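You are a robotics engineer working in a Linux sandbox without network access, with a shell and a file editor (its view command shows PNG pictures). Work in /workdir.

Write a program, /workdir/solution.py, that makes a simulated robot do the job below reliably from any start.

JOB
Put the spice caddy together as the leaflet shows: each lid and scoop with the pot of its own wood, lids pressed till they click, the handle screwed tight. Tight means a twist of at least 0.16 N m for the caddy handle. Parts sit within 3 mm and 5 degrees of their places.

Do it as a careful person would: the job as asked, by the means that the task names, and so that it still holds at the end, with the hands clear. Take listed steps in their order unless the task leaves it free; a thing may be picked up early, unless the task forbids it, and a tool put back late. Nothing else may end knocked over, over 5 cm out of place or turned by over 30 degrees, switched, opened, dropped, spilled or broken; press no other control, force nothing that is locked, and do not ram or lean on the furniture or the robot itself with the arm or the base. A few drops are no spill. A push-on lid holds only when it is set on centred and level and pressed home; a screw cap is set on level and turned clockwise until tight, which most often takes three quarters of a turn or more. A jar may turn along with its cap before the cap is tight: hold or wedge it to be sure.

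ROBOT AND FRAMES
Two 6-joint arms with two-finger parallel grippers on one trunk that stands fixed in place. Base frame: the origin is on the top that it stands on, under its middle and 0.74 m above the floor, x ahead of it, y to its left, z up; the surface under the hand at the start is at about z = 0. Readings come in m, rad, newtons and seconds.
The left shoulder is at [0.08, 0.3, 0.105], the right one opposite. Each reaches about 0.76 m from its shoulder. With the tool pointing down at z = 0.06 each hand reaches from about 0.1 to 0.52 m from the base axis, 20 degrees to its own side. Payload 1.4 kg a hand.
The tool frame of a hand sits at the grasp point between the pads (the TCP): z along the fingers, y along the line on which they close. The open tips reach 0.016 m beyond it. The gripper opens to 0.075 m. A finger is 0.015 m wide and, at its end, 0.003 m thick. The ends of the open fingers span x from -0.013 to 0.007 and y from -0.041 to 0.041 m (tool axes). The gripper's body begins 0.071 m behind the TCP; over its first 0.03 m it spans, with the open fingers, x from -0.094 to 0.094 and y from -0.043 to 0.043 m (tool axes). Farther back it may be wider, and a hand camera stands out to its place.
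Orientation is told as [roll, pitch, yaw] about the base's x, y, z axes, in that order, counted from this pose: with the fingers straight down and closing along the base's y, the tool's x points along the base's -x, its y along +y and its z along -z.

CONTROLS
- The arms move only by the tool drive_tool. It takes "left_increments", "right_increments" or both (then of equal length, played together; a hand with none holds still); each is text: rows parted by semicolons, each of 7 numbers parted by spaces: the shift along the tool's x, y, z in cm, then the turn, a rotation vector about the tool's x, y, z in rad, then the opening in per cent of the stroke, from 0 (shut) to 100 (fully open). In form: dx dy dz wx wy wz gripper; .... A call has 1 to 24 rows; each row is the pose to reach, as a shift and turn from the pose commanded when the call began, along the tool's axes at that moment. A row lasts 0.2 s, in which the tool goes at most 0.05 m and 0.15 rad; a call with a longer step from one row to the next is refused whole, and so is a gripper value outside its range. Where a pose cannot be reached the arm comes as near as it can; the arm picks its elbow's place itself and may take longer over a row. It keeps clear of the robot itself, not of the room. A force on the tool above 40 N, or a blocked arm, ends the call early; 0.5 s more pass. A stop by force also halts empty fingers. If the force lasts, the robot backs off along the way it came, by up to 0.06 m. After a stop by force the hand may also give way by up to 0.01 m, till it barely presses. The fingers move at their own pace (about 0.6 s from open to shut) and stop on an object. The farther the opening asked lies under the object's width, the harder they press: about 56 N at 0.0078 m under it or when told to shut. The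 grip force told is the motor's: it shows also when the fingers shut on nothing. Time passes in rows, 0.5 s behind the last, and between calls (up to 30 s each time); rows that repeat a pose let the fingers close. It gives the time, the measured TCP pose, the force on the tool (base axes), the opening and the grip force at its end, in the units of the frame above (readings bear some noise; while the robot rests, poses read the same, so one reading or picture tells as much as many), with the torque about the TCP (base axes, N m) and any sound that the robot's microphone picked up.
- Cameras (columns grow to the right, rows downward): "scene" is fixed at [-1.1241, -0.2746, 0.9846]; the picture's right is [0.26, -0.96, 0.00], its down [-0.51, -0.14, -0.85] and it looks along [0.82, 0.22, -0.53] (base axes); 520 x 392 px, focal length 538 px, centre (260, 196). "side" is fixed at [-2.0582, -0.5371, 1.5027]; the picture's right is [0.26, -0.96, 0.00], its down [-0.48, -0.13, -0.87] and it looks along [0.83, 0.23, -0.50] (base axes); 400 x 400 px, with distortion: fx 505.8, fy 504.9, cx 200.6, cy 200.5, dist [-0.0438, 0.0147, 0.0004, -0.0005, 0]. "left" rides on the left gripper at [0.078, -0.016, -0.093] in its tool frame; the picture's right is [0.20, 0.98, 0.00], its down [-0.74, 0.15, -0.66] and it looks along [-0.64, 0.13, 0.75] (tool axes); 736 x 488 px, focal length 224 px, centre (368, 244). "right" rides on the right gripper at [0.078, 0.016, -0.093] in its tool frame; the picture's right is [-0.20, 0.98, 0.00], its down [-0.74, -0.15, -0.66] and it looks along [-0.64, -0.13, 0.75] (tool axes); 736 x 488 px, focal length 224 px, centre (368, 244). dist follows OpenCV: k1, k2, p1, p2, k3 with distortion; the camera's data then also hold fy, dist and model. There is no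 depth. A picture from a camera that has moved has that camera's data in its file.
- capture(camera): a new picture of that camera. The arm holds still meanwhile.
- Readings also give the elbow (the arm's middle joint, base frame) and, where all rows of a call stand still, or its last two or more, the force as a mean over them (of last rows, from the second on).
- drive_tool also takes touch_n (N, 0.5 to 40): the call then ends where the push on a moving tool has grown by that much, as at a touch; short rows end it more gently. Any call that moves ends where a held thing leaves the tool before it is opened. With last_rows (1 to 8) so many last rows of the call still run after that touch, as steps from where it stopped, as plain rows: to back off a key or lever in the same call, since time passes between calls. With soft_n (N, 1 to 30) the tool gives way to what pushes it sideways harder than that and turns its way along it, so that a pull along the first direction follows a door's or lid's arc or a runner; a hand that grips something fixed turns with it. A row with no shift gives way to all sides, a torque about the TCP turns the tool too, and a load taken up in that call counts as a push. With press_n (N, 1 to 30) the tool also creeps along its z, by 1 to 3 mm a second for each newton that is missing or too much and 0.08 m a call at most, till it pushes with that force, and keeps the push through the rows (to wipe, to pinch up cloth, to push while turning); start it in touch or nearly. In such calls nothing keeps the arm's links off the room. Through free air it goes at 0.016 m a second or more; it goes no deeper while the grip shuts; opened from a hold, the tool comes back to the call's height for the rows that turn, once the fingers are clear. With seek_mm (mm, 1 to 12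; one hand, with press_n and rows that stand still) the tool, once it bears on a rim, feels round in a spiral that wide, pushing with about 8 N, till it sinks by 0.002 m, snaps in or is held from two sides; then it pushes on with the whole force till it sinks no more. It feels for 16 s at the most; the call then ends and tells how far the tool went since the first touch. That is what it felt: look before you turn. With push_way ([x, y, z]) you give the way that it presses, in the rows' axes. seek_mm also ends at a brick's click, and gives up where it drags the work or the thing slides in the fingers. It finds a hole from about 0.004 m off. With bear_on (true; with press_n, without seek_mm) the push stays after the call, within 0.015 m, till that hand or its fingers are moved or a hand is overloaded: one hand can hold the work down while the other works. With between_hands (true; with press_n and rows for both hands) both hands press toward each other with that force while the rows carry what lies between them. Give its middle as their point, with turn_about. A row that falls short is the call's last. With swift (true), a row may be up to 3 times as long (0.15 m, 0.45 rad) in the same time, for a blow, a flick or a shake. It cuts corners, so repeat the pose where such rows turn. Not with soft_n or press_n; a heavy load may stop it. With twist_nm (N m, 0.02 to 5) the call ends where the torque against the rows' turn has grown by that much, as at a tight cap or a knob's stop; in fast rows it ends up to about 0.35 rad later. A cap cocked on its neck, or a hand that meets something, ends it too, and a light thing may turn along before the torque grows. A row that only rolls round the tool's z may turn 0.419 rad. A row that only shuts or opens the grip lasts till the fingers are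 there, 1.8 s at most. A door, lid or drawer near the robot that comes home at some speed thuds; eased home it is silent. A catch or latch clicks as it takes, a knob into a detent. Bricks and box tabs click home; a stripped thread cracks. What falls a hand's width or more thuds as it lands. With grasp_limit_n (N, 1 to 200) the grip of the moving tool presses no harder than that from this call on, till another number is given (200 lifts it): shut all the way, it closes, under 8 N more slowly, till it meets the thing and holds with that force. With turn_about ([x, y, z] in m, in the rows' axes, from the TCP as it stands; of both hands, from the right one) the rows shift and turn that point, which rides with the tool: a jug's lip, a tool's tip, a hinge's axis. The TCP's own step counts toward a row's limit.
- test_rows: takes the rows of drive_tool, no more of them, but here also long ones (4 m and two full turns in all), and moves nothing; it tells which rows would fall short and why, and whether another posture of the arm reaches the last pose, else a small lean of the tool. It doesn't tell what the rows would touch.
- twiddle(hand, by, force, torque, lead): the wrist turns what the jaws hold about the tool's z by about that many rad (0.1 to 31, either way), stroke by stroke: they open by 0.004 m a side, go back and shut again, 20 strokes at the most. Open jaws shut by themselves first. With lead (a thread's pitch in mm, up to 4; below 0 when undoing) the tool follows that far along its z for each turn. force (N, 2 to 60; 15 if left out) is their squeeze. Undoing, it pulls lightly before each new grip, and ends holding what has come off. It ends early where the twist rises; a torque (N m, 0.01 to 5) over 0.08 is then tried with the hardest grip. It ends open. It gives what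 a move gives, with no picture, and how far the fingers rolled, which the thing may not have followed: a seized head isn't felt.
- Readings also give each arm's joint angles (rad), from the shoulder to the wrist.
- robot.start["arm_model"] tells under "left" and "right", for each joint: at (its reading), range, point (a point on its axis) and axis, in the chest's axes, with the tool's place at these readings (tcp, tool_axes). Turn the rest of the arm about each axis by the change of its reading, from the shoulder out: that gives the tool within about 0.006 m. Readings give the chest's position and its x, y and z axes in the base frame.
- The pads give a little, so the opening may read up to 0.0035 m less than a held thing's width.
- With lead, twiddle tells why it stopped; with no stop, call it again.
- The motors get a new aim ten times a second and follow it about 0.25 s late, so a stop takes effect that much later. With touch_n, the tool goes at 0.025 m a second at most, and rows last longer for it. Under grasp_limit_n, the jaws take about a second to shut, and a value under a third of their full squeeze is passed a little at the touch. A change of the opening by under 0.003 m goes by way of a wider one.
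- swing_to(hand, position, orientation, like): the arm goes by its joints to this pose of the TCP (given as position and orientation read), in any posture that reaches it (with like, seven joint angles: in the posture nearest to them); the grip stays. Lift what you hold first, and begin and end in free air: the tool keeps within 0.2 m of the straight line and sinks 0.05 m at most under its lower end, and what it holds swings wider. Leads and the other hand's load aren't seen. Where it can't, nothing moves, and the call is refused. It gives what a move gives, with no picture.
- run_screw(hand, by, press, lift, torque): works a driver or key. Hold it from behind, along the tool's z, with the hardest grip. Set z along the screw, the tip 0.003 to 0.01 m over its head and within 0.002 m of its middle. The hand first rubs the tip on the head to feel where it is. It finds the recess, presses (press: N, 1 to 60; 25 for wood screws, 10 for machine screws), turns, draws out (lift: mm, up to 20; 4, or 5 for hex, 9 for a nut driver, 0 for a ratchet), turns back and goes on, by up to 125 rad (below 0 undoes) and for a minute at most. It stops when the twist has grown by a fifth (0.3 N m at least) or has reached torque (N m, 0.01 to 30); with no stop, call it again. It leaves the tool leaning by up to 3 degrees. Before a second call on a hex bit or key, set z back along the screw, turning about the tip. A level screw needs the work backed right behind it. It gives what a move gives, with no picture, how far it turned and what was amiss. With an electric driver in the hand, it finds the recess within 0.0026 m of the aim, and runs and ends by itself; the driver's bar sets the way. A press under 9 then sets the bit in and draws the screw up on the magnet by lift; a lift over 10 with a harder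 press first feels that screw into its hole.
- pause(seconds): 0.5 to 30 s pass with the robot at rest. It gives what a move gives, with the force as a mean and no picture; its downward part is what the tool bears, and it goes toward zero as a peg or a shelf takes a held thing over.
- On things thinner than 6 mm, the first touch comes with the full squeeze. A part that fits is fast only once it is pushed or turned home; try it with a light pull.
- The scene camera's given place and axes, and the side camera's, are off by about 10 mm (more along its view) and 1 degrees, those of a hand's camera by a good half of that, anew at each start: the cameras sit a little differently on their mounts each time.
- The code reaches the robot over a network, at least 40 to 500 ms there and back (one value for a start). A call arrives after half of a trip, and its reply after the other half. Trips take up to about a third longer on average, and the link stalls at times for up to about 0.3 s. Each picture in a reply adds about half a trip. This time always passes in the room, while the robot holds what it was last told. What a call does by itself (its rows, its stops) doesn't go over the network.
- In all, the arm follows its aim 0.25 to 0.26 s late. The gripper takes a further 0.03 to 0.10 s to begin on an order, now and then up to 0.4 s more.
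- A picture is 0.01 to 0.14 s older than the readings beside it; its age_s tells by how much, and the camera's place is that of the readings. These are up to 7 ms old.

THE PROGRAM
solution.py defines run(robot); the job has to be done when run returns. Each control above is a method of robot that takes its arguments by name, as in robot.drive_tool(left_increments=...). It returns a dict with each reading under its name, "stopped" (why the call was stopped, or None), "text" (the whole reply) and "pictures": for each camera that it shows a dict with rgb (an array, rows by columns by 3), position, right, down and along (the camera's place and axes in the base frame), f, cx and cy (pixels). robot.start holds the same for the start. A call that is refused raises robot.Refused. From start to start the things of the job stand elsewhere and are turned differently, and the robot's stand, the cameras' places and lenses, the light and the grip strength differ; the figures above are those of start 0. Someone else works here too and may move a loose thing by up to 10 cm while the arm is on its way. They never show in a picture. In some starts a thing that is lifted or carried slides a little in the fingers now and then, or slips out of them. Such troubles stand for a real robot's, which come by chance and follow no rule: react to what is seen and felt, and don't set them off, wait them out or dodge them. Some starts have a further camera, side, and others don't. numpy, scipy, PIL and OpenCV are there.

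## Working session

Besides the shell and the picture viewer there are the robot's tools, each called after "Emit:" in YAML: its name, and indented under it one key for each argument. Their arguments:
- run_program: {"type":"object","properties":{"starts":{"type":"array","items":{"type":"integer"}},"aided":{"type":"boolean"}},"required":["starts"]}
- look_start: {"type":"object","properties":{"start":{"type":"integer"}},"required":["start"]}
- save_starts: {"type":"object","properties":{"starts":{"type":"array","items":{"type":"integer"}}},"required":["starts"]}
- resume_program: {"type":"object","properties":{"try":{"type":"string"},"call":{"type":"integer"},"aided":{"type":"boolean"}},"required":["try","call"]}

Start 0 reads:
time_s: 0.0
left_position: [0.3971, 0.2954, 0.1249]
left_orientation: [-0.007, 0.005, 0.002]
left_ft_force: [-0.2, 0.0, 0.0]
left_torque: [0.0, 0.0, 0.02]
left_opening: 0.0753
left_finger_force: 0.0
left_joint angles: [0.009, 0.435, 0.0, 1.295, 1.417, 1.564, 0.01]
left_elbow: [0.189, 0.3011, 0.3441]
right_position: [0.3039, -0.2956, 0.1271]
right_orientation: [0.007, 0.014, 0.0]
right_ft_force: [0.4, 0.8, 0.0]
right_torque: [0.01, -0.03, -0.02]
right_opening: 0.0752
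right_finger_force: 0.0
right_joint angles: [0.01, 0.072, 0.0, 1.745, 1.339, 1.564, 0.01]
right_elbow: [0.0994, -0.2971, 0.3686]
chest position: [0.0001, -0.0, 0.105]
chest axes: [[1.0, 0.0, 0.0], [0.0, 1.0, 0.0], [0.0, 0.0, 1.0]]
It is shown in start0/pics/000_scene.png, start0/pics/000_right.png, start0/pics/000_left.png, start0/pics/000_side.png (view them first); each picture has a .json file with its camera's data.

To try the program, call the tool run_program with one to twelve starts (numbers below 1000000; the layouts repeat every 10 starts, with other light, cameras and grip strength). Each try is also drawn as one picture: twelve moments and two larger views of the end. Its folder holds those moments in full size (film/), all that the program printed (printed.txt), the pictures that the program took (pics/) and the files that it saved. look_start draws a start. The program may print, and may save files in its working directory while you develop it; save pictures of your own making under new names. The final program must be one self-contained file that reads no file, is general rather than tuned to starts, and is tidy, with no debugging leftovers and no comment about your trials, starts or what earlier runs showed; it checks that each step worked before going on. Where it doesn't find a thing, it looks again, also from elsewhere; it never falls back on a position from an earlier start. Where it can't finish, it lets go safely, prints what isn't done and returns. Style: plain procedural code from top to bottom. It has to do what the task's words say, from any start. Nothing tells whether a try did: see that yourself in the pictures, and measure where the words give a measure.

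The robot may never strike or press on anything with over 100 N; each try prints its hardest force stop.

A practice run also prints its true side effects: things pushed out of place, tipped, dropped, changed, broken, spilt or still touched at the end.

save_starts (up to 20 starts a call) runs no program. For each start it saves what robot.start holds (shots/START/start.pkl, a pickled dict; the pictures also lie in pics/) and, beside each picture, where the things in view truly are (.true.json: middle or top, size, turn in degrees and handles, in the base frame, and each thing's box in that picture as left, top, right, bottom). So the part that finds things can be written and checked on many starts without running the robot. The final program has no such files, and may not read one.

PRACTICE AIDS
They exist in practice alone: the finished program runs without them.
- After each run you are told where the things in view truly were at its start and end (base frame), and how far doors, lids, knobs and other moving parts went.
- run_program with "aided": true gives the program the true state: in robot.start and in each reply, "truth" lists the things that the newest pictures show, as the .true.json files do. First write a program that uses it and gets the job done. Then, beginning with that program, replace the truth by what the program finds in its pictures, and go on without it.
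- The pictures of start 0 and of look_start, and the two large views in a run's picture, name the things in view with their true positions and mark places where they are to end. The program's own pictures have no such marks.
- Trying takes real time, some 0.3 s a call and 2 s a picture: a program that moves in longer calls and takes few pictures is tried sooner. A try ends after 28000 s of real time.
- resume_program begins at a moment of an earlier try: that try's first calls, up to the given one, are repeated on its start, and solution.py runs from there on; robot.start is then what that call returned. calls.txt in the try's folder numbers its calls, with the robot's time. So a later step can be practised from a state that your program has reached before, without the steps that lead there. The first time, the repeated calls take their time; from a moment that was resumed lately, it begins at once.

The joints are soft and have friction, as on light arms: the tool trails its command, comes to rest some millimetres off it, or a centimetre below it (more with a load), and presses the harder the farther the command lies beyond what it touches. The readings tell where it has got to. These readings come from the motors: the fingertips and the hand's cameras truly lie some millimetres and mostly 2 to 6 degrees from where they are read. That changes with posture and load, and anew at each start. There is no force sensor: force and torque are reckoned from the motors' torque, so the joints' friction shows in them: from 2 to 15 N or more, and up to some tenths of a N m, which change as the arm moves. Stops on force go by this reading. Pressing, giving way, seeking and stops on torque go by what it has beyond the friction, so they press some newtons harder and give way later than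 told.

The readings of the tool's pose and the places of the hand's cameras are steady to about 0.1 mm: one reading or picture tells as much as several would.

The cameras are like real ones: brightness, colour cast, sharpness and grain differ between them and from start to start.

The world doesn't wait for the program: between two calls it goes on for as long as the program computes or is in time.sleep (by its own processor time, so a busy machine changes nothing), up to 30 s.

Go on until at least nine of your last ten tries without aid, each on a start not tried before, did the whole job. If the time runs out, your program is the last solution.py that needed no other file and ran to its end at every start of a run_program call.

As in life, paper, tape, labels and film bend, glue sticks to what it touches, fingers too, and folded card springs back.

```bash
cd /workdir; ls -laR . | head -50; cat start0/pics/*.json; nproc; free -g; python3 -c "import cv2, scipy, numpy, sys; print(cv2.__version__, scipy.__version__, numpy.__version__, sys.version)"; pip list 2>/dev/null
```

```text
.:
total 16
drwxr-xr-x  4 agent agent 4096 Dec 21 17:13 .
drwxr-xr-x 22 root  root  4096 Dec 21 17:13 ..
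drwxr-xr-x  2 agent agent 4096 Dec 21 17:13 pics
drwxr-xr-x  3 agent agent 4096 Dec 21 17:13 start0

./pics:
total 8
drwxr-xr-x 2 agent agent 4096 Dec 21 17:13 .
drwxr-xr-x 4 agent agent 4096 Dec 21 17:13 ..

./start0:
total 12
drwxr-xr-x 3 agent agent 4096 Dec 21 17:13 .
drwxr-xr-x 4 agent agent 4096 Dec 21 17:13 ..
drwxr-xr-x 2 agent agent 4096 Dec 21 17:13 pics

./start0/pics:
total 1444
drwxr-xr-x 2 agent agent   4096 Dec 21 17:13 .
drwxr-xr-x 3 agent agent   4096 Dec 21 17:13 ..
-rw-r--r-- 1 agent agent    199 Jan  1  1970 000_left.json
-rw-r--r-- 1 agent agent 452001 Jan  1  1970 000_left.png
-rw-r--r-- 1 agent agent    197 Jan  1  1970 000_right.json
-rw-r--r-- 1 agent agent 458917 Jan  1  1970 000_right.png
-rw-r--r-- 1 agent agent    198 Jan  1  1970 000_scene.json
-rw-r--r-- 1 agent agent 295175 Jan  1  1970 000_scene.png
-rw-r--r-- 1 agent agent    276 Jan  1  1970 000_side.json
-rw-r--r-- 1 agent agent 236427 Jan  1  1970 000_side.png
{"position": [0.3202, 0.2798, 0.2194], "right": [-0.2041, 0.9789, -0.0046], "down": [0.7412, 0.1577, 0.6525], "along": [0.6395, 0.1298, -0.7578], "f": 224.1, "cx": 368.0, "cy": 244.0, "age_s": 0.048}{"position": [0.227, -0.2809, 0.222], "right": [0.2027, 0.9792, 0.0064], "down": [0.7462, -0.1587, 0.6465], "along": [0.634, -0.1263, -0.7629], "f": 224.1, "cx": 368.0, "cy": 244.0, "age_s": 0.028}{"position": [-1.1241, -0.2746, 0.9846], "right": [0.2624, -0.965, 0.0], "down": [-0.5098, -0.1387, -0.849], "along": [0.8193, 0.2228, -0.5283], "f": 538.5, "cx": 260.0, "cy": 196.0, "age_s": 0.036}{"position": [-2.0582, -0.5371, 1.5027], "right": [0.2629, -0.9648, 0.0], "down": [-0.4833, -0.1317, -0.8655], "along": [0.835, 0.2275, -0.501], "f": 505.8, "cx": 200.6, "cy": 200.5, "fy": 504.9, "dist": [-0.0438, 0.0147, 0.0004, -0.0005, 0], "model":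 "radial", "age_s": 0.06}2
               total        used        free      shared  buff/cache   available
Mem:               3           0           3           0           0           3
Swap:              0           0           0
4.12.0 1.16.1 2.3.5 3.13.15 (main, Aug  5 2026, 12:25:43) [GCC 15.3.0]
```

View /workdir/start0/pics/000_scene.png

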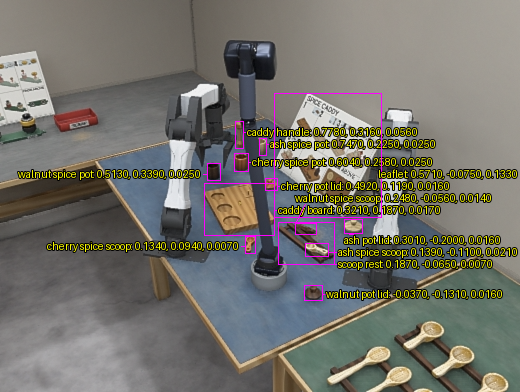

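View /workdir/start0/pics/000_right.png

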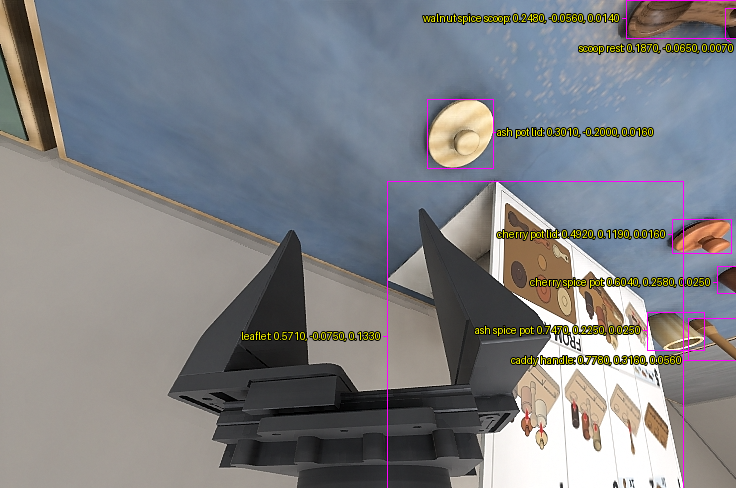

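View /workdir/start0/pics/000_left.png

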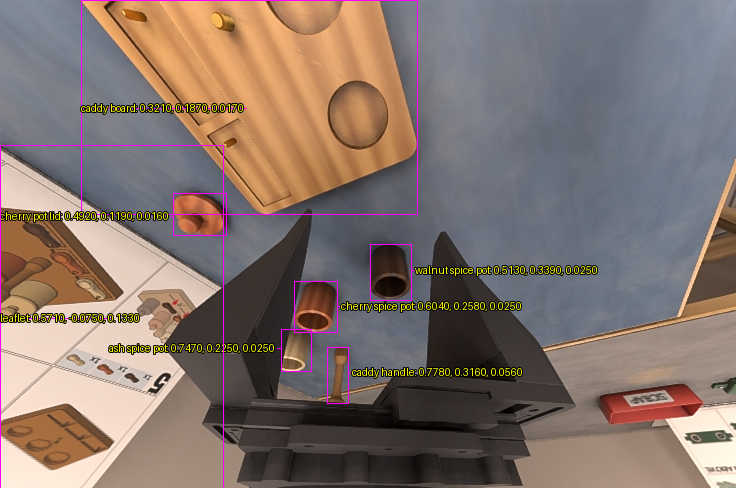

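View /workdir/start0/pics/000_side.png

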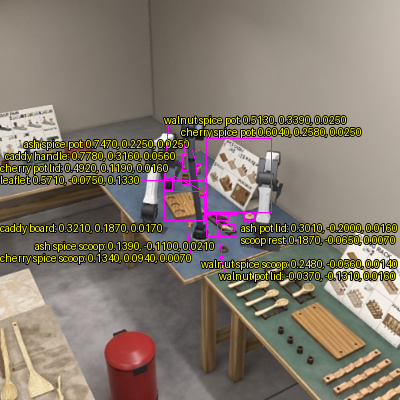

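Emit:
save_starts:
  starts: [0,1,2,3,4,5,6,7,8,9,10,11,12,13,14,15,16,17,18,19]

```text
shots/0: start.pkl, pics/000_scene.true.json, pics/000_right.true.json, pics/000_left.true.json, pics/000_side.true.json
shots/1: start.pkl, pics/000_scene.true.json, pics/000_right.true.json, pics/000_left.true.json, pics/000_side.true.json
shots/2: start.pkl, pics/000_scene.true.json, pics/000_right.true.json, pics/000_left.true.json, pics/000_side.true.json
shots/3: start.pkl, pics/000_scene.true.json, pics/000_right.true.json, pics/000_left.true.json, pics/000_side.true.json
shots/4: start.pkl, pics/000_scene.true.json, pics/000_right.true.json, pics/000_left.true.json, pics/000_side.true.json
shots/5: start.pkl, pics/000_scene.true.json, pics/000_right.true.json, pics/000_left.true.json, pics/000_side.true.json
shots/6: start.pkl, pics/000_scene.true.json, pics/000_right.true.json, pics/000_left.true.json, pics/000_side.true.json
shots/7: start.pkl, pics/000_scene.true.json, pics/000_right.true.json, pics/000_left.true.json, pics/000_side.true.json
shots/8: start.pkl, pics/000_scene.true.json, pics/000_right.true.json, pics/000_left.true.json, pics/000_side.true.json
shots/9: start.pkl, pics/000_scene.true.json, pics/000_right.true.json, pics/000_left.true.json, pics/000_side.true.json
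shots/10: start.pkl, pics/000_scene.true.json, pics/000_right.true.json, pics/000_left.true.json, pics/000_side.true.json
shots/11: start.pkl, pics/000_scene.true.json, pics/000_right.true.json, pics/000_left.true.json, pics/000_side.true.json
shots/12: start.pkl, pics/000_scene.true.json, pics/000_right.true.json, pics/000_left.true.json, pics/000_side.true.json
shots/13: start.pkl, pics/000_scene.true.json, pics/000_right.true.json, pics/000_left.true.json, pics/000_side.true.json
shots/14: start.pkl, pics/000_scene.true.json, pics/000_right.true.json, pics/000_left.true.json, pics/000_side.true.json
shots/15: start.pkl, pics/000_scene.true.json, pics/000_right.true.json, pics/000_left.true.json, pics/000_side.true.json
shots/16: start.pkl, pics/000_scene.true.json, pics/000_right.true.json, pics/000_left.true.json, pics/000_side.true.json
shots/17: start.pkl, pics/000_scene.true.json, pics/000_right.true.json, pics/000_left.true.json, pics/000_side.true.json
shots/18: start.pkl, pics/000_scene.true.json, pics/000_right.true.json, pics/000_left.true.json, pics/000_side.true.json
shots/19: start.pkl, pics/000_scene.true.json, pics/000_right.true.json, pics/000_left.true.json, pics/000_side.true.json
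```

```bash
cd /workdir; ls shots/0 shots/0/pics; cat shots/0/pics/000_scene.true.json; echo; python3 -c "
import pickle
d=pickle.load(open('shots/0/start.pkl','rb'))
for k,v in d.items():
    if k=='pictures':
        for c,p in v.items(): print(c,{a:(b.shape if a=='rgb' else b) for a,b in p.items()})
    else: print(k,':',v)
"
```

```text
shots/0:
pics
start.pkl

shots/0/pics:
000_left.json
000_left.png
000_left.true.json
000_right.json
000_right.png
000_right.true.json
000_scene.json
000_scene.png
000_scene.true.json
000_side.json
000_side.png
000_side.true.json
{"time_s": 0.0, "things": [{"name": "caddy board", "centre": [0.321, 0.187, 0.017], "size": [0.25, 0.169, 0.034], "yaw": 35.0, "tilt": 0, "foot_top_z": [0.0, 0.034], "box": [204, 183, 274, 235]}, {"name": "ash spice pot", "centre": [0.747, 0.225, 0.025], "size": [0.056, 0.056, 0.05], "yaw": 57.0, "tilt": 0, "foot_top_z": [0.0, 0.05], "box": [259, 138, 266, 155]}, {"name": "ash spice scoop", "centre": [0.139, -0.11, 0.021], "size": [0.069, 0.03, 0.014], "yaw": 76.0, "tilt": 0, "foot_top_z": [0.014, 0.028], "box": [305, 243, 328, 256]}, {"name": "cherry spice pot", "centre": [0.604, 0.258, 0.025], "size": [0.051, 0.051, 0.05], "yaw": 50.0, "tilt": 0, "foot_top_z": [0.0, 0.05], "box": [234, 153, 248, 171]}, {"name": "cherry spice scoop", "centre": [0.134, 0.094, 0.007], "size": [0.069, 0.03, 0.014], "yaw": 5.0, "tilt": 0, "foot_top_z": [0.0, 0.014], "box": [245, 236, 255, 253]}, {"name": "walnut spice pot", "centre": [0.513, 0.339, 0.025], "size": [0.046, 0.046, 0.05], "yaw": -159.0, "tilt": 0, "foot_top_z": [0.0, 0.05], "box": [207, 163, 220, 180]}, {"name": "walnut spice scoop", "centre": [0.248, -0.056, 0.014], "size": [0.069, 0.03, 0.014], "yaw": -103.0, "tilt": 30, "foot_top_z": [-0.007, 0.035], "box": [295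, 223, 316, 234]}, {"name": "ash pot lid", "centre": [0.301, -0.2, 0.016], "size": [0.056, 0.056, 0.032], "yaw": -40.0, "tilt": 0, "foot_top_z": [0.0, 0.032], "box": [344, 219, 362, 233]}, {"name": "cherry pot lid", "centre": [0.492, 0.119, 0.016], "size": [0.051, 0.051, 0.032], "yaw": -145.0, "tilt": 0, "foot_top_z": [0.0, 0.032], "box": [265, 178, 277, 190]}, {"name": "walnut pot lid", "centre": [-0.037, -0.131, 0.016], "size": [0.046, 0.046, 0.032], "yaw": 59.0, "tilt": 0, "foot_top_z": [0.0, 0.032], "box": [304, 285, 322, 300]}, {"name": "caddy handle", "centre": [0.778, 0.316, 0.056], "size": [0.032, 0.032, 0.112], "yaw": 139.0, "tilt": 0, "foot_top_z": [0.0, 0.112], "box": [235, 121, 243, 148]}, {"name": "scoop rest", "centre": [0.187, -0.065, 0.007], "size": [0.21, 0.051, 0.014], "yaw": -131.0, "tilt": 0, "foot_top_z": [0.0, 0.014], "box": [278, 222, 334, 264]}, {"name": "leaflet", "centre": [0.571, -0.075, 0.133], "size": [0.42, 0.193, 0.265], "yaw": -134.0, "tilt": 0, "foot_top_z": [0.0, 0.265], "box": [274, 93, 381, 217]}]}
stopped : None
text : time_s: 0.0
left_position: [0.3971, 0.2954, 0.1249]
left_orientation: [-0.007, 0.005, 0.002]
left_ft_force: [-0.2, 0.0, 0.0]
left_torque: [0.0, 0.0, 0.02]
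left_opening: 0.0753
left_finger_force: 0.0
left_joint angles: [0.009, 0.435, 0.0, 1.295, 1.417, 1.564, 0.01]
left_elbow: [0.189, 0.3011, 0.3441]
right_position: [0.3039, -0.2956, 0.1271]
right_orientation: [0.007, 0.014, 0.0]
right_ft_force: [0.4, 0.8, 0.0]
right_torque: [0.01, -0.03, -0.02]
right_opening: 0.0752
right_finger_force: 0.0
right_joint angles: [0.01, 0.072, 0.0, 1.745, 1.339, 1.564, 0.01]
right_elbow: [0.0994, -0.2971, 0.3686]
chest position: [0.0001, -0.0, 0.105]
chest axes: [[1.0, 0.0, 0.0], [0.0, 1.0, 0.0], [0.0, 0.0, 1.0]]
time_s : 0.0
left_position : [0.3971, 0.2954, 0.1249]
left_orientation : [-0.007, 0.005, 0.002]
left_ft_force : [-0.2, 0.0, 0.0]
left_torque : [0.0, 0.0, 0.02]
left_opening : 0.0753
left_finger_force : 0.0
left_joint angles : [0.009, 0.435, 0.0, 1.295, 1.417, 1.564, 0.01]
left_elbow : [0.189, 0.3011, 0.3441]
right_position : [0.3039, -0.2956, 0.1271]
right_orientation : [0.007, 0.014, 0.0]
right_ft_force : [0.4, 0.8, 0.0]
right_torque : [0.01, -0.03, -0.02]
right_opening : 0.0752
right_finger_force : 0.0
right_joint angles : [0.01, 0.072, 0.0, 1.745, 1.339, 1.564, 0.01]
right_elbow : [0.0994, -0.2971, 0.3686]
chest position : [0.0001, -0.0, 0.105]
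chest axes : [[1.0, 0.0, 0.0], [0.0, 1.0, 0.0], [0.0, 0.0, 1.0]]
scene {'position': array([-1.1241, -0.2746,  0.9846]), 'right': array([ 0.2624, -0.965 ,  0.    ]), 'down': array([-0.5098, -0.1387, -0.849 ]), 'along': array([ 0.8193,  0.2228, -0.5283]), 'f': 538.5, 'cx': 260.0, 'cy': 196.0, 'age_s': 0.036, 'rgb': (392, 520, 3)}
right {'position': array([ 0.227 , -0.2809,  0.222 ]), 'right': array([0.2027, 0.9792, 0.0064]), 'down': array([ 0.7462, -0.1587,  0.6465]), 'along': array([ 0.634 , -0.1263, -0.7629]), 'f': 224.1, 'cx': 368.0, 'cy': 244.0, 'age_s': 0.028, 'rgb': (488, 736, 3)}
left {'position': array([0.3202, 0.2798, 0.2194]), 'right': array([-0.2041,  0.9789, -0.0046]), 'down': array([0.7412, 0.1577, 0.6525]), 'along': array([ 0.6395,  0.1298, -0.7578]), 'f': 224.1, 'cx': 368.0, 'cy': 244.0, 'age_s': 0.048, 'rgb': (488, 736, 3)}
side {'position': array([-2.0582, -0.5371,  1.5027]), 'right': array([ 0.2629, -0.9648,  0.    ]), 'down': array([-0.4833, -0.1317, -0.8655]), 'along': array([ 0.835 ,  0.2275, -0.501 ]), 'f': 505.8, 'cx': 200.6, 'cy': 200.5, 'fy': 504.9, 'dist': array([-0.0438,  0.0147,  0.0004, -0.0005,  0.    ]), 'model': 'radial', 'age_s': 0.06, 'rgb': (400, 400, 3)}
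arm_model : {'left': {'at': [0.00855, 0.43424, 0.0, 1.29556, 1.41721, 1.56329, 0.0096], 'range': [[-2.58309, 3.01942], [-1.53589, 2.05949], [0.0, 0.0], [0.03491, 3.05433], [-1.53589, 1.53589], [0.03491, 3.10669], [-2.05949, 2.05949]], 'point': [[0.06, 0.3, -0.0409], [0.08, 0.2998, 0.0], [0.08, 0.2998, 0.0], [0.1911, 0.2989, 0.2395], [0.4425, 0.2967, 0.26], [0.4816, 0.2964, 0.1858], [0.4419, 0.2965, 0.1507]], 'axis': [[0.0, 0.0, -1.0], [0.0086, 1.0, 0.0], [0.0, 0.0, 0.0], [0.0086, 1.0, 0.0], [0.0086, 1.0, 0.0], [1.0, -0.0086, -0.0054], [0.0055, 0.0074, 1.0]], 'slides': [False, False, False, False, False, False, False], 'tcp': [0.3972, 0.2954, 0.0199], 'tool_axes': [[-1.0, -0.0011, 0.0055], [-0.0011, 1.0, -0.0074], [-0.0055, -0.0074, -1.0]]}, 'right': {'at': [0.01065, 0.07156, 0.0, 1.74515, 1.33797, 1.56347, 0.01047], 'range': [[-2.58309, 3.01942], [-1.53589, 2.05949], [0.0, 0.0], [0.03491, 3.05433], [-1.53589, 1.53589], [0.03491, 3.10669], [-2.05949, 2.05949]], 'point': [[0.06, -0.3, -0.0409], [0.08, -0.2998, 0.0], [0.08, -0.2998, 0.0], [0.0989, -0.2996, 0.2634], [0.3511, -0.2969, 0.2619], [0.3896, -0.2965, 0.1874], [0.3497, -0.2967, 0.1526]], 'axis': [[0.0, 0.0, 1.0], [-0.0107, 0.9999, 0.0], [0.0, 0.0, 0.0], [-0.0107, 0.9999, 0.0], [-0.0107, 0.9999, 0.0], [-0.9999, -0.0107, 0.0132], [-0.0133, 0.0072, -0.9999]], 'slides': [False, False, False, False, False, False, False], 'tcp': [0.3039, -0.2957, 0.0222], 'tool_axes': [[-0.9999, -0.0003, 0.0133], [-0.0002, 1.0, 0.0072], [-0.0133, 0.0072, -0.9999]]}}
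```

```bash
cd /workdir; python3 -c "
import json,glob,pickle
for s in range(20):
    th={}
    for f in glob.glob(f'shots/{s}/pics/*.true.json'):
        for t in json.load(open(f))['things']: th[t['name']]=t
    d=pickle.load(open(f'shots/{s}/start.pkl','rb'))
    print('START',s,list(d['pictures']),d['left_position'],d['right_position'],d['chest position'], d['pictures']['scene']['position'], d['pictures']['scene']['f'],d['pictures']['left']['f'])
    if s<12:
      for n in sorted(th):
        t=th[n]; print('   ',n.ljust(20),t['centre'],t['size'],t['yaw'],t['tilt'],{k:v for k,v in t.items() if k not in ('name','centre','size','yaw','tilt','box','foot_top_z')})
"
python3 -c "
import pickle,cv2,numpy as np
for k in range(3):
  ims=[]
  for s in range(k*4,k*4+4):
    d=pickle.load(open(f'shots/{s}/start.pkl','rb'))
    im=d['pictures']['scene']['rgb'][:,:,::-1]
    ims.append(cv2.resize(im,(1040,784),interpolation=cv2.INTER_CUBIC))
  cv2.imwrite(f'pics/m{k}.png',np.vstack([np.hstack(ims[:2]),np.hstack(ims[2:])]))
"
```

```text
START 0 ['scene', 'right', 'left', 'side'] [0.3971, 0.2954, 0.1249] [0.3039, -0.2956, 0.1271] [0.0001, -0.0, 0.105] [-1.1241 -0.2746  0.9846] 538.5 224.1
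    ash pot lid          [0.301, -0.2, 0.016] [0.056, 0.056, 0.032] -40.0 0 {}
    ash spice pot        [0.747, 0.225, 0.025] [0.056, 0.056, 0.05] 57.0 0 {}
    ash spice scoop      [0.139, -0.11, 0.021] [0.069, 0.03, 0.014] 76.0 0 {}
    caddy board          [0.321, 0.187, 0.017] [0.25, 0.169, 0.034] 35.0 0 {}
    caddy handle         [0.778, 0.316, 0.056] [0.032, 0.032, 0.112] 139.0 0 {}
    cherry pot lid       [0.492, 0.119, 0.016] [0.051, 0.051, 0.032] -145.0 0 {}
    cherry spice pot     [0.604, 0.258, 0.025] [0.051, 0.051, 0.05] 50.0 0 {}
    cherry spice scoop   [0.134, 0.094, 0.007] [0.069, 0.03, 0.014] 5.0 0 {}
    leaflet              [0.571, -0.075, 0.133] [0.42, 0.193, 0.265] -134.0 0 {}
    scoop rest           [0.187, -0.065, 0.007] [0.21, 0.051, 0.014] -131.0 0 {}
    walnut pot lid       [-0.037, -0.131, 0.016] [0.046, 0.046, 0.032] 59.0 0 {}
    walnut spice pot     [0.513, 0.339, 0.025] [0.046, 0.046, 0.05] -159.0 0 {}
    walnut spice scoop   [0.248, -0.056, 0.014] [0.069, 0.03, 0.014] -103.0 30 {}
START 1 ['scene', 'right', 'left', 'side'] [0.3969, 0.2952, 0.1271] [0.3969, -0.2953, 0.1243] [-0.0, -0.0001, 0.105] [-0.0539  0.9699  0.666 ] 459.2 224.1
    ash pot lid          [0.564, -0.063, 0.016] [0.056, 0.056, 0.032] -101.0 0 {}
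    ash spice pot        [0.333, 0.426, 0.025] [0.056, 0.056, 0.05] 156.0 0 {}
    ash spice scoop      [0.17, -0.025, 0.007] [0.069, 0.03, 0.014] -119.0 0 {}
    caddy board          [0.357, 0.199, 0.017] [0.25, 0.169, 0.034] -91.0 0 {}
    caddy handle         [0.385, 0.544, 0.056] [0.032, 0.032, 0.112] -165.0 0 {}
    cherry pot lid       [0.384, 0.013, 0.016] [0.051, 0.051, 0.032] 116.0 0 {}
    cherry spice pot     [0.16, 0.487, 0.025] [0.051, 0.051, 0.05] -161.0 0 {}
    cherry spice scoop   [0.285, -0.256, 0.007] [0.069, 0.03, 0.014] 140.0 0 {}
    leaflet              [0.571, 0.304, 0.133] [0.42, 0.193, 0.265] -92.0 0 {}
    oiled scoop          [0.341, -0.634, 0.024] [0.114, 0.049, 0.02] 0.0 0 {}
    oiled spoon          [0.158, -0.531, 0.02] [0.172, 0.04, 0.012] 0.0 0 {}
    scoop rest           [0.266, -0.08, 0.007] [0.21, 0.051, 0.014] -90.0 0 {}
    walnut pot lid       [0.488, -0.27, 0.016] [0.046, 0.046, 0.032] -142.0 0 {}
    walnut spice pot     [0.215, 0.631, 0.025] [0.046, 0.046, 0.05] 115.0 0 {}
    walnut spice scoop   [0.223, 0.132, 0.007] [0.069, 0.03, 0.014] 122.0 0 {}
START 2 ['scene', 'right', 'left', 'side'] [0.3954, 0.2955, 0.1148] [0.3985, -0.2957, 0.1234] [0.0001, 0.0, 0.105] [-0.1158  0.5597  0.9325] 471.9 224.1
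    ash pot lid          [0.348, -0.342, 0.016] [0.056, 0.056, 0.032] 21.0 0 {}
    ash spice pot        [0.352, 0.512, 0.025] [0.056, 0.056, 0.05] -99.0 0 {}
    ash spice scoop      [0.185, -0.263, 0.007] [0.069, 0.03, 0.014] 20.0 0 {}
    caddy board          [0.253, 0.122, 0.017] [0.25, 0.169, 0.034] 153.0 0 {}
    caddy handle         [0.262, 0.48, 0.056] [0.032, 0.032, 0.112] 7.0 0 {}
    cherry pot lid       [0.454, -0.044, 0.016] [0.051, 0.051, 0.032] -133.0 0 {}
    cherry spice pot     [0.316, 0.341, 0.025] [0.051, 0.051, 0.05] 3.0 0 {}
    cherry spice scoop   [0.175, -0.204, 0.007] [0.069, 0.03, 0.014] -178.0 0 {}
    leaflet              [0.611, 0.113, 0.133] [0.42, 0.193, 0.265] -89.0 0 {}
    oiled scoop          [0.341, -0.643, 0.024] [0.114, 0.049, 0.02] 0.0 0 {}
    oiled spoon          [0.158, -0.631, 0.02] [0.172, 0.04, 0.012] 0.0 0 {}
    scoop rest           [0.293, -0.158, 0.007] [0.21, 0.051, 0.014] -115.0 0 {}
    walnut pot lid       [0.447, -0.171, 0.016] [0.046, 0.046, 0.032] 19.0 0 {}
    walnut spice pot     [0.452, 0.354, 0.025] [0.046, 0.046, 0.05] -175.0 0 {}
    walnut spice scoop   [0.492, -0.306, 0.007] [0.069, 0.03, 0.014] -71.0 0 {}
START 3 ['scene', 'right', 'left', 'side'] [0.3959, 0.2957, 0.1244] [0.3054, -0.2962, 0.1271] [-0.0, -0.0001, 0.1051] [0.9846 0.368  0.7804] 380.8 224.1
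    ash pot lid          [-0.001, -0.125, 0.016] [0.056, 0.056, 0.032] -52.0 0 {}
    ash spice pot        [0.677, 0.343, 0.025] [0.056, 0.056, 0.05] -96.0 0 {}
    ash spice scoop      [0.222, -0.102, 0.007] [0.069, 0.03, 0.014] 117.0 0 {}
    caddy board          [0.458, 0.194, 0.017] [0.25, 0.169, 0.034] -68.0 0 {}
    caddy handle         [0.591, 0.485, 0.056] [0.032, 0.032, 0.112] -29.0 0 {}
    cherry pot lid       [0.098, 0.091, 0.016] [0.051, 0.051, 0.032] -71.0 0 {}
    cherry spice pot     [0.728, 0.218, 0.025] [0.051, 0.051, 0.05] 29.0 0 {}
    cherry spice scoop   [0.344, -0.03, 0.007] [0.069, 0.03, 0.014] -28.0 0 {}
    leaflet              [0.596, -0.038, 0.133] [0.42, 0.193, 0.265] -135.0 0 {}
    scoop rest           [0.131, -0.032, 0.007] [0.21, 0.051, 0.014] -135.0 0 {}
    walnut pot lid       [0.256, -0.188, 0.016] [0.046, 0.046, 0.032] 132.0 0 {}
    walnut spice pot     [0.473, 0.446, 0.025] [0.046, 0.046, 0.05] 28.0 0 {}
    walnut spice scoop   [0.248, 0.136, 0.007] [0.069, 0.03, 0.014] -7.0 0 {}
START 4 ['scene', 'right', 'left', 'side'] [0.2189, 0.5127, 0.1269] [0.3969, -0.2962, 0.1245] [-0.0001, -0.0001, 0.1049] [-0.0857 -0.2587  0.9636] 478.1 224.1
    ash pot lid          [0.44, -0.147, 0.016] [0.056, 0.056, 0.032] 146.0 0 {}
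    ash spice pot        [0.379, 0.466, 0.025] [0.056, 0.056, 0.05] 27.0 0 {}
    ash spice scoop      [0.455, -0.253, 0.007] [0.069, 0.03, 0.014] 118.0 0 {}
    caddy board          [0.378, 0.251, 0.017] [0.25, 0.169, 0.034] -88.0 0 {}
    caddy handle         [0.254, 0.432, 0.056] [0.032, 0.032, 0.112] 166.0 0 {}
    cherry pot lid       [0.424, 0.003, 0.016] [0.051, 0.051, 0.032] -40.0 0 {}
    cherry spice pot     [0.529, 0.523, 0.025] [0.051, 0.051, 0.05] -146.0 0 {}
    cherry spice scoop   [0.213, 0.116, 0.007] [0.069, 0.03, 0.014] 179.0 0 {}
    oiled scoop          [0.341, -0.634, 0.024] [0.114, 0.049, 0.02] 0.0 0 {}
    oiled scoop rest     [0.336, -0.635, 0.007] [0.27, 0.085, 0.014] -90.0 0 {}
    oiled spoon          [0.158, -0.531, 0.02] [0.172, 0.04, 0.012] 0.0 0 {}
    scoop rest           [0.266, -0.08, 0.007] [0.21, 0.051, 0.014] -90.0 0 {}
    walnut pot lid       [0.075, -0.082, 0.016] [0.046, 0.046, 0.032] -30.0 0 {}
    walnut spice pot     [0.216, 0.24, 0.025] [0.046, 0.046, 0.05] -170.0 0 {}
    walnut spice scoop   [0.359, -0.176, 0.007] [0.069, 0.03, 0.014] -99.0 0 {}
START 5 ['scene', 'right', 'left', 'side'] [0.2435, 0.4933, 0.1203] [0.397, -0.296, 0.1244] [-0.0001, 0.0002, 0.105] [-0.1486 -0.4295  0.7926] 441.0 224.1
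    ash pot lid          [0.162, -0.012, 0.016] [0.056, 0.056, 0.032] -130.0 0 {}
    ash spice pot        [0.283, 0.549, 0.025] [0.056, 0.056, 0.05] 169.0 0 {}
    ash spice scoop      [0.416, -0.243, 0.007] [0.069, 0.03, 0.014] -36.0 0 {}
    caddy board          [0.383, 0.206, 0.017] [0.25, 0.169, 0.034] 102.0 0 {}
    caddy handle         [0.228, 0.314, 0.056] [0.032, 0.032, 0.112] 77.0 0 {}
    cherry pot lid       [0.431, 0.002, 0.016] [0.051, 0.051, 0.032] 93.0 0 {}
    cherry spice pot     [0.217, 0.422, 0.025] [0.051, 0.051, 0.05] 103.0 0 {}
    cherry spice scoop   [0.277, 0.016, 0.007] [0.069, 0.03, 0.014] -167.0 0 {}
    oiled scoop          [0.341, -0.634, 0.024] [0.114, 0.049, 0.02] 0.0 0 {}
    oiled scoop rest     [0.336, -0.635, 0.007] [0.27, 0.085, 0.014] -90.0 0 {}
    oiled spoon          [0.158, -0.531, 0.02] [0.172, 0.04, 0.012] 0.0 0 {}
    scoop rest           [0.321, -0.111, 0.007] [0.21, 0.051, 0.014] -89.0 0 {}
    walnut pot lid       [0.423, -0.099, 0.016] [0.046, 0.046, 0.032] 11.0 0 {}
    walnut spice pot     [0.506, 0.478, 0.025] [0.046, 0.046, 0.05] -23.0 0 {}
    walnut spice scoop   [0.197, -0.221, 0.007] [0.069, 0.03, 0.014] 80.0 0 {}
START 6 ['scene', 'right', 'left', 'side'] [0.3965, 0.2952, 0.114] [0.398, -0.2959, 0.1239] [0.0001, -0.0001, 0.105] [-0.4145 -1.0709  1.286 ] 538.5 224.1
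    ash pot lid          [0.335, -0.315, 0.016] [0.056, 0.056, 0.032] -18.0 0 {}
    ash spice pot        [0.307, 0.491, 0.025] [0.056, 0.056, 0.05] 151.0 0 {}
    ash spice scoop      [0.12, -0.046, 0.007] [0.069, 0.03, 0.014] -8.0 0 {}
    caddy board          [0.266, 0.211, 0.017] [0.25, 0.169, 0.034] -21.0 0 {}
    caddy handle         [0.164, 0.492, 0.056] [0.032, 0.032, 0.112] -53.0 0 {}
    cherry pot lid       [0.358, -0.152, 0.016] [0.051, 0.051, 0.032] -47.0 0 {}
    cherry spice pot     [0.398, 0.544, 0.025] [0.051, 0.051, 0.05] -101.0 0 {}
    cherry spice scoop   [0.142, -0.127, 0.007] [0.069, 0.03, 0.014] -164.0 0 {}
    leaflet              [0.531, 0.139, 0.133] [0.42, 0.193, 0.265] -89.0 0 {}
    oiled scoop          [0.291, -0.684, 0.024] [0.114, 0.049, 0.02] 0.0 0 {}
    oiled spoon          [0.108, -0.581, 0.02] [0.172, 0.04, 0.012] 0.0 0 {}
    scoop rest           [0.226, -0.11, 0.007] [0.21, 0.051, 0.014] -85.0 0 {}
    walnut pot lid       [0.475, -0.152, 0.016] [0.046, 0.046, 0.032] 1.0 0 {}
    walnut spice pot     [0.277, 0.393, 0.025] [0.046, 0.046, 0.05] -106.0 0 {}
    walnut spice scoop   [0.195, 0.023, 0.007] [0.069, 0.03, 0.014] 48.0 0 {}
START 7 ['scene', 'right', 'left', 'side'] [0.3958, 0.2959, 0.1312] [0.396, -0.2958, 0.1277] [0.0, 0.0001, 0.1051] [0.3364 1.0332 0.7143] 364.7 224.1
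    ash pot lid          [0.572, -0.058, 0.016] [0.056, 0.056, 0.032] -165.0 0 {}
    ash spice pot        [0.352, 0.689, 0.025] [0.056, 0.056, 0.05] 32.0 0 {}
    ash spice scoop      [0.493, -0.194, 0.007] [0.069, 0.03, 0.014] -43.0 0 {}
    caddy board          [0.332, 0.231, 0.017] [0.25, 0.169, 0.034] -93.0 0 {}
    caddy handle         [0.162, 0.234, 0.056] [0.032, 0.032, 0.112] 94.0 0 {}
    cherry pot lid       [0.189, 0.098, 0.016] [0.051, 0.051, 0.032] 176.0 0 {}
    cherry spice pot     [0.454, 0.43, 0.025] [0.051, 0.051, 0.05] 52.0 0 {}
    cherry spice scoop   [0.186, 0.035, 0.007] [0.069, 0.03, 0.014] -180.0 0 {}
    leaflet              [0.607, 0.248, 0.133] [0.42, 0.193, 0.265] -91.0 0 {}
    oiled scoop          [0.341, -0.634, 0.024] [0.114, 0.049, 0.02] 0.0 0 {}
    oiled spoon          [0.158, -0.531, 0.02] [0.172, 0.04, 0.012] 0.0 0 {}
    scoop rest           [0.266, -0.08, 0.007] [0.21, 0.051, 0.014] -90.0 0 {}
    walnut pot lid       [0.378, 0.027, 0.016] [0.046, 0.046, 0.032] -66.0 0 {}
    walnut spice pot     [0.261, 0.423, 0.025] [0.046, 0.046, 0.05] -1.0 0 {}
    walnut spice scoop   [0.197, -0.181, 0.007] [0.069, 0.03, 0.014] -165.0 0 {}
START 8 ['scene', 'right', 'left', 'side'] [0.3965, 0.2956, 0.1226] [0.3045, -0.2964, 0.1267] [0.0001, 0.0001, 0.1051] [-0.2987 -0.2202  0.7031] 469.5 224.1
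    ash pot lid          [0.039, 0.144, 0.016] [0.056, 0.056, 0.032] -108.0 0 {}
    ash spice pot        [0.679, 0.351, 0.025] [0.056, 0.056, 0.05] -57.0 0 {}
    ash spice scoop      [0.319, -0.067, 0.007] [0.069, 0.03, 0.014] 55.0 0 {}
    caddy board          [0.392, 0.144, 0.017] [0.25, 0.169, 0.034] -142.0 0 {}
    caddy handle         [0.518, 0.5, 0.056] [0.032, 0.032, 0.112] -124.0 0 {}
    cherry pot lid       [0.228, -0.09, 0.016] [0.051, 0.051, 0.032] -136.0 0 {}
    cherry spice pot     [0.39, 0.386, 0.025] [0.051, 0.051, 0.05] 97.0 0 {}
    cherry spice scoop   [0.26, -0.212, 0.007] [0.069, 0.03, 0.014] 39.0 0 {}
    leaflet              [0.547, -0.066, 0.133] [0.42, 0.193, 0.265] -129.0 0 {}
    scoop rest           [0.12, -0.055, 0.007] [0.21, 0.051, 0.014] -150.0 0 {}
    walnut pot lid       [0.263, 0.259, 0.016] [0.046, 0.046, 0.032] -83.0 0 {}
    walnut spice pot     [0.573, 0.259, 0.025] [0.046, 0.046, 0.05] 167.0 0 {}
    walnut spice scoop   [0.092, -0.112, 0.017] [0.069, 0.03, 0.014] 153.0 20 {}
START 9 ['scene', 'right', 'left', 'side'] [0.2573, 0.4801, 0.1269] [0.3971, -0.2953, 0.1243] [-0.0001, -0.0, 0.1051] [-0.2983 -0.5158  1.1839] 538.5 224.1
    ash pot lid          [0.156, -0.033, 0.016] [0.056, 0.056, 0.032] 167.0 0 {}
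    ash spice pot        [0.221, 0.443, 0.025] [0.056, 0.056, 0.05] 81.0 0 {}
    ash spice scoop      [0.423, -0.329, 0.007] [0.069, 0.03, 0.014] -162.0 0 {}
    caddy board          [0.239, 0.179, 0.017] [0.25, 0.169, 0.034] 94.0 0 {}
    caddy handle         [0.492, 0.473, 0.056] [0.032, 0.032, 0.112] 19.0 0 {}
    cherry pot lid       [0.414, 0.082, 0.016] [0.051, 0.051, 0.032] 12.0 0 {}
    cherry spice pot     [0.548, 0.397, 0.025] [0.051, 0.051, 0.05] -94.0 0 {}
    cherry spice scoop   [0.312, -0.328, 0.007] [0.069, 0.03, 0.014] 12.0 0 {}
    leaflet              [0.6, 0.079, 0.133] [0.42, 0.193, 0.265] -92.0 0 {}
    oiled scoop          [0.341, -0.643, 0.024] [0.114, 0.049, 0.02] 0.0 0 {}
    oiled spoon          [0.158, -0.631, 0.02] [0.172, 0.04, 0.012] 0.0 0 {}
    scoop rest           [0.266, -0.18, 0.007] [0.21, 0.051, 0.014] -90.0 0 {}
    walnut pot lid       [0.337, -0.129, 0.016] [0.046, 0.046, 0.032] 95.0 0 {}
    walnut spice pot     [0.419, 0.33, 0.025] [0.046, 0.046, 0.05] -78.0 0 {}
    walnut spice scoop   [0.186, -0.15, 0.007] [0.069, 0.03, 0.014] 18.0 0 {}
START 10 ['scene', 'right', 'left', 'side'] [0.3972, 0.2955, 0.1251] [0.304, -0.2957, 0.1275] [-0.0001, 0.0, 0.105] [0.9585 0.3173 0.8701] 358.3 224.1
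    ash pot lid          [0.301, -0.2, 0.016] [0.056, 0.056, 0.032] -40.0 0 {}
    ash spice pot        [0.747, 0.225, 0.025] [0.056, 0.056, 0.05] 57.0 0 {}
    ash spice scoop      [0.139, -0.11, 0.021] [0.069, 0.03, 0.014] 76.0 0 {}
    caddy board          [0.321, 0.187, 0.017] [0.25, 0.169, 0.034] 35.0 0 {}
    caddy handle         [0.778, 0.316, 0.056] [0.032, 0.032, 0.112] 139.0 0 {}
    cherry pot lid       [0.492, 0.119, 0.016] [0.051, 0.051, 0.032] -145.0 0 {}
    cherry spice pot     [0.604, 0.258, 0.025] [0.051, 0.051, 0.05] 50.0 0 {}
    cherry spice scoop   [0.134, 0.094, 0.007] [0.069, 0.03, 0.014] 5.0 0 {}
    leaflet              [0.571, -0.075, 0.133] [0.42, 0.193, 0.265] -134.0 0 {}
    scoop rest           [0.187, -0.065, 0.007] [0.21, 0.051, 0.014] -131.0 0 {}
    walnut pot lid       [-0.037, -0.131, 0.016] [0.046, 0.046, 0.032] 59.0 0 {}
    walnut spice pot     [0.513, 0.339, 0.025] [0.046, 0.046, 0.05] -159.0 0 {}
    walnut spice scoop   [0.248, -0.056, 0.014] [0.069, 0.03, 0.014] -103.0 30 {}
START 11 ['scene', 'right', 'left', 'side'] [0.3969, 0.2953, 0.1274] [0.3969, -0.2953, 0.1244] [-0.0001, 0.0, 0.1051] [ 0.59   -0.6469  1.1675] 538.5 224.1
    ash pot lid          [0.564, -0.063, 0.016] [0.056, 0.056, 0.032] -101.0 0 {}
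    ash spice pot        [0.333, 0.426, 0.025] [0.056, 0.056, 0.05] 156.0 0 {}
    ash spice scoop      [0.17, -0.025, 0.007] [0.069, 0.03, 0.014] -119.0 0 {}
    caddy board          [0.357, 0.199, 0.017] [0.25, 0.169, 0.034] -91.0 0 {}
    caddy handle         [0.385, 0.544, 0.056] [0.032, 0.032, 0.112] -165.0 0 {}
    cherry pot lid       [0.384, 0.013, 0.016] [0.051, 0.051, 0.032] 116.0 0 {}
    cherry spice pot     [0.16, 0.487, 0.025] [0.051, 0.051, 0.05] -161.0 0 {}
    cherry spice scoop   [0.285, -0.256, 0.007] [0.069, 0.03, 0.014] 140.0 0 {}
    leaflet              [0.571, 0.304, 0.133] [0.42, 0.193, 0.265] -92.0 0 {}
    oiled scoop          [0.341, -0.634, 0.024] [0.114, 0.049, 0.02] 0.0 0 {}
    oiled spoon          [0.158, -0.531, 0.02] [0.172, 0.04, 0.012] 0.0 0 {}
    scoop rest           [0.266, -0.08, 0.007] [0.21, 0.051, 0.014] -90.0 0 {}
    walnut pot lid       [0.488, -0.27, 0.016] [0.046, 0.046, 0.032] -142.0 0 {}
    walnut spice pot     [0.215, 0.631, 0.025] [0.046, 0.046, 0.05] 115.0 0 {}
    walnut spice scoop   [0.223, 0.132, 0.007] [0.069, 0.03, 0.014] 122.0 0 {}
START 12 ['scene', 'right', 'left', 'side'] [0.396, 0.2955, 0.1152] [0.3985, -0.2955, 0.1238] [-0.0001, 0.0, 0.1052] [ 0.0376 -1.2668  1.205 ] 538.5 224.1
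START 13 ['scene', 'right', 'left', 'side'] [0.396, 0.296, 0.1246] [0.3054, -0.2963, 0.1272] [0.0002, 0.0, 0.105] [0.8279 0.2796 0.9413] 349.2 224.1
START 14 ['scene', 'right', 'left', 'side'] [0.218, 0.513, 0.1269] [0.3967, -0.296, 0.1243] [0.0001, -0.0002, 0.105] [-0.0586 -0.2829  0.964 ] 475.5 224.1
START 15 ['scene', 'right', 'left', 'side'] [0.2437, 0.4938, 0.1208] [0.3971, -0.2961, 0.1247] [0.0001, 0.0001, 0.105] [0.0461 0.637  0.9381] 370.2 224.1
START 16 ['scene', 'right', 'left', 'side'] [0.3964, 0.2955, 0.1138] [0.3979, -0.2959, 0.124] [0.0001, -0.0, 0.105] [-0.2995  0.6473  0.8374] 456.4 224.1
START 17 ['scene', 'right', 'left', 'side'] [0.3961, 0.2959, 0.1309] [0.396, -0.2959, 0.1273] [-0.0001, 0.0002, 0.1051] [ 0.6182 -0.3462  0.9043] 429.7 224.1
START 18 ['scene', 'right', 'left', 'side'] [0.3964, 0.2956, 0.1225] [0.3046, -0.2964, 0.1267] [0.0, -0.0001, 0.105] [-0.2678 -0.2441  0.7237] 465.0 224.1
START 19 ['scene', 'right', 'left', 'side'] [0.2569, 0.4804, 0.1266] [0.3974, -0.2955, 0.1244] [0.0003, 0.0001, 0.105] [-0.3565 -0.4754  0.6323] 538.2 224.1
```

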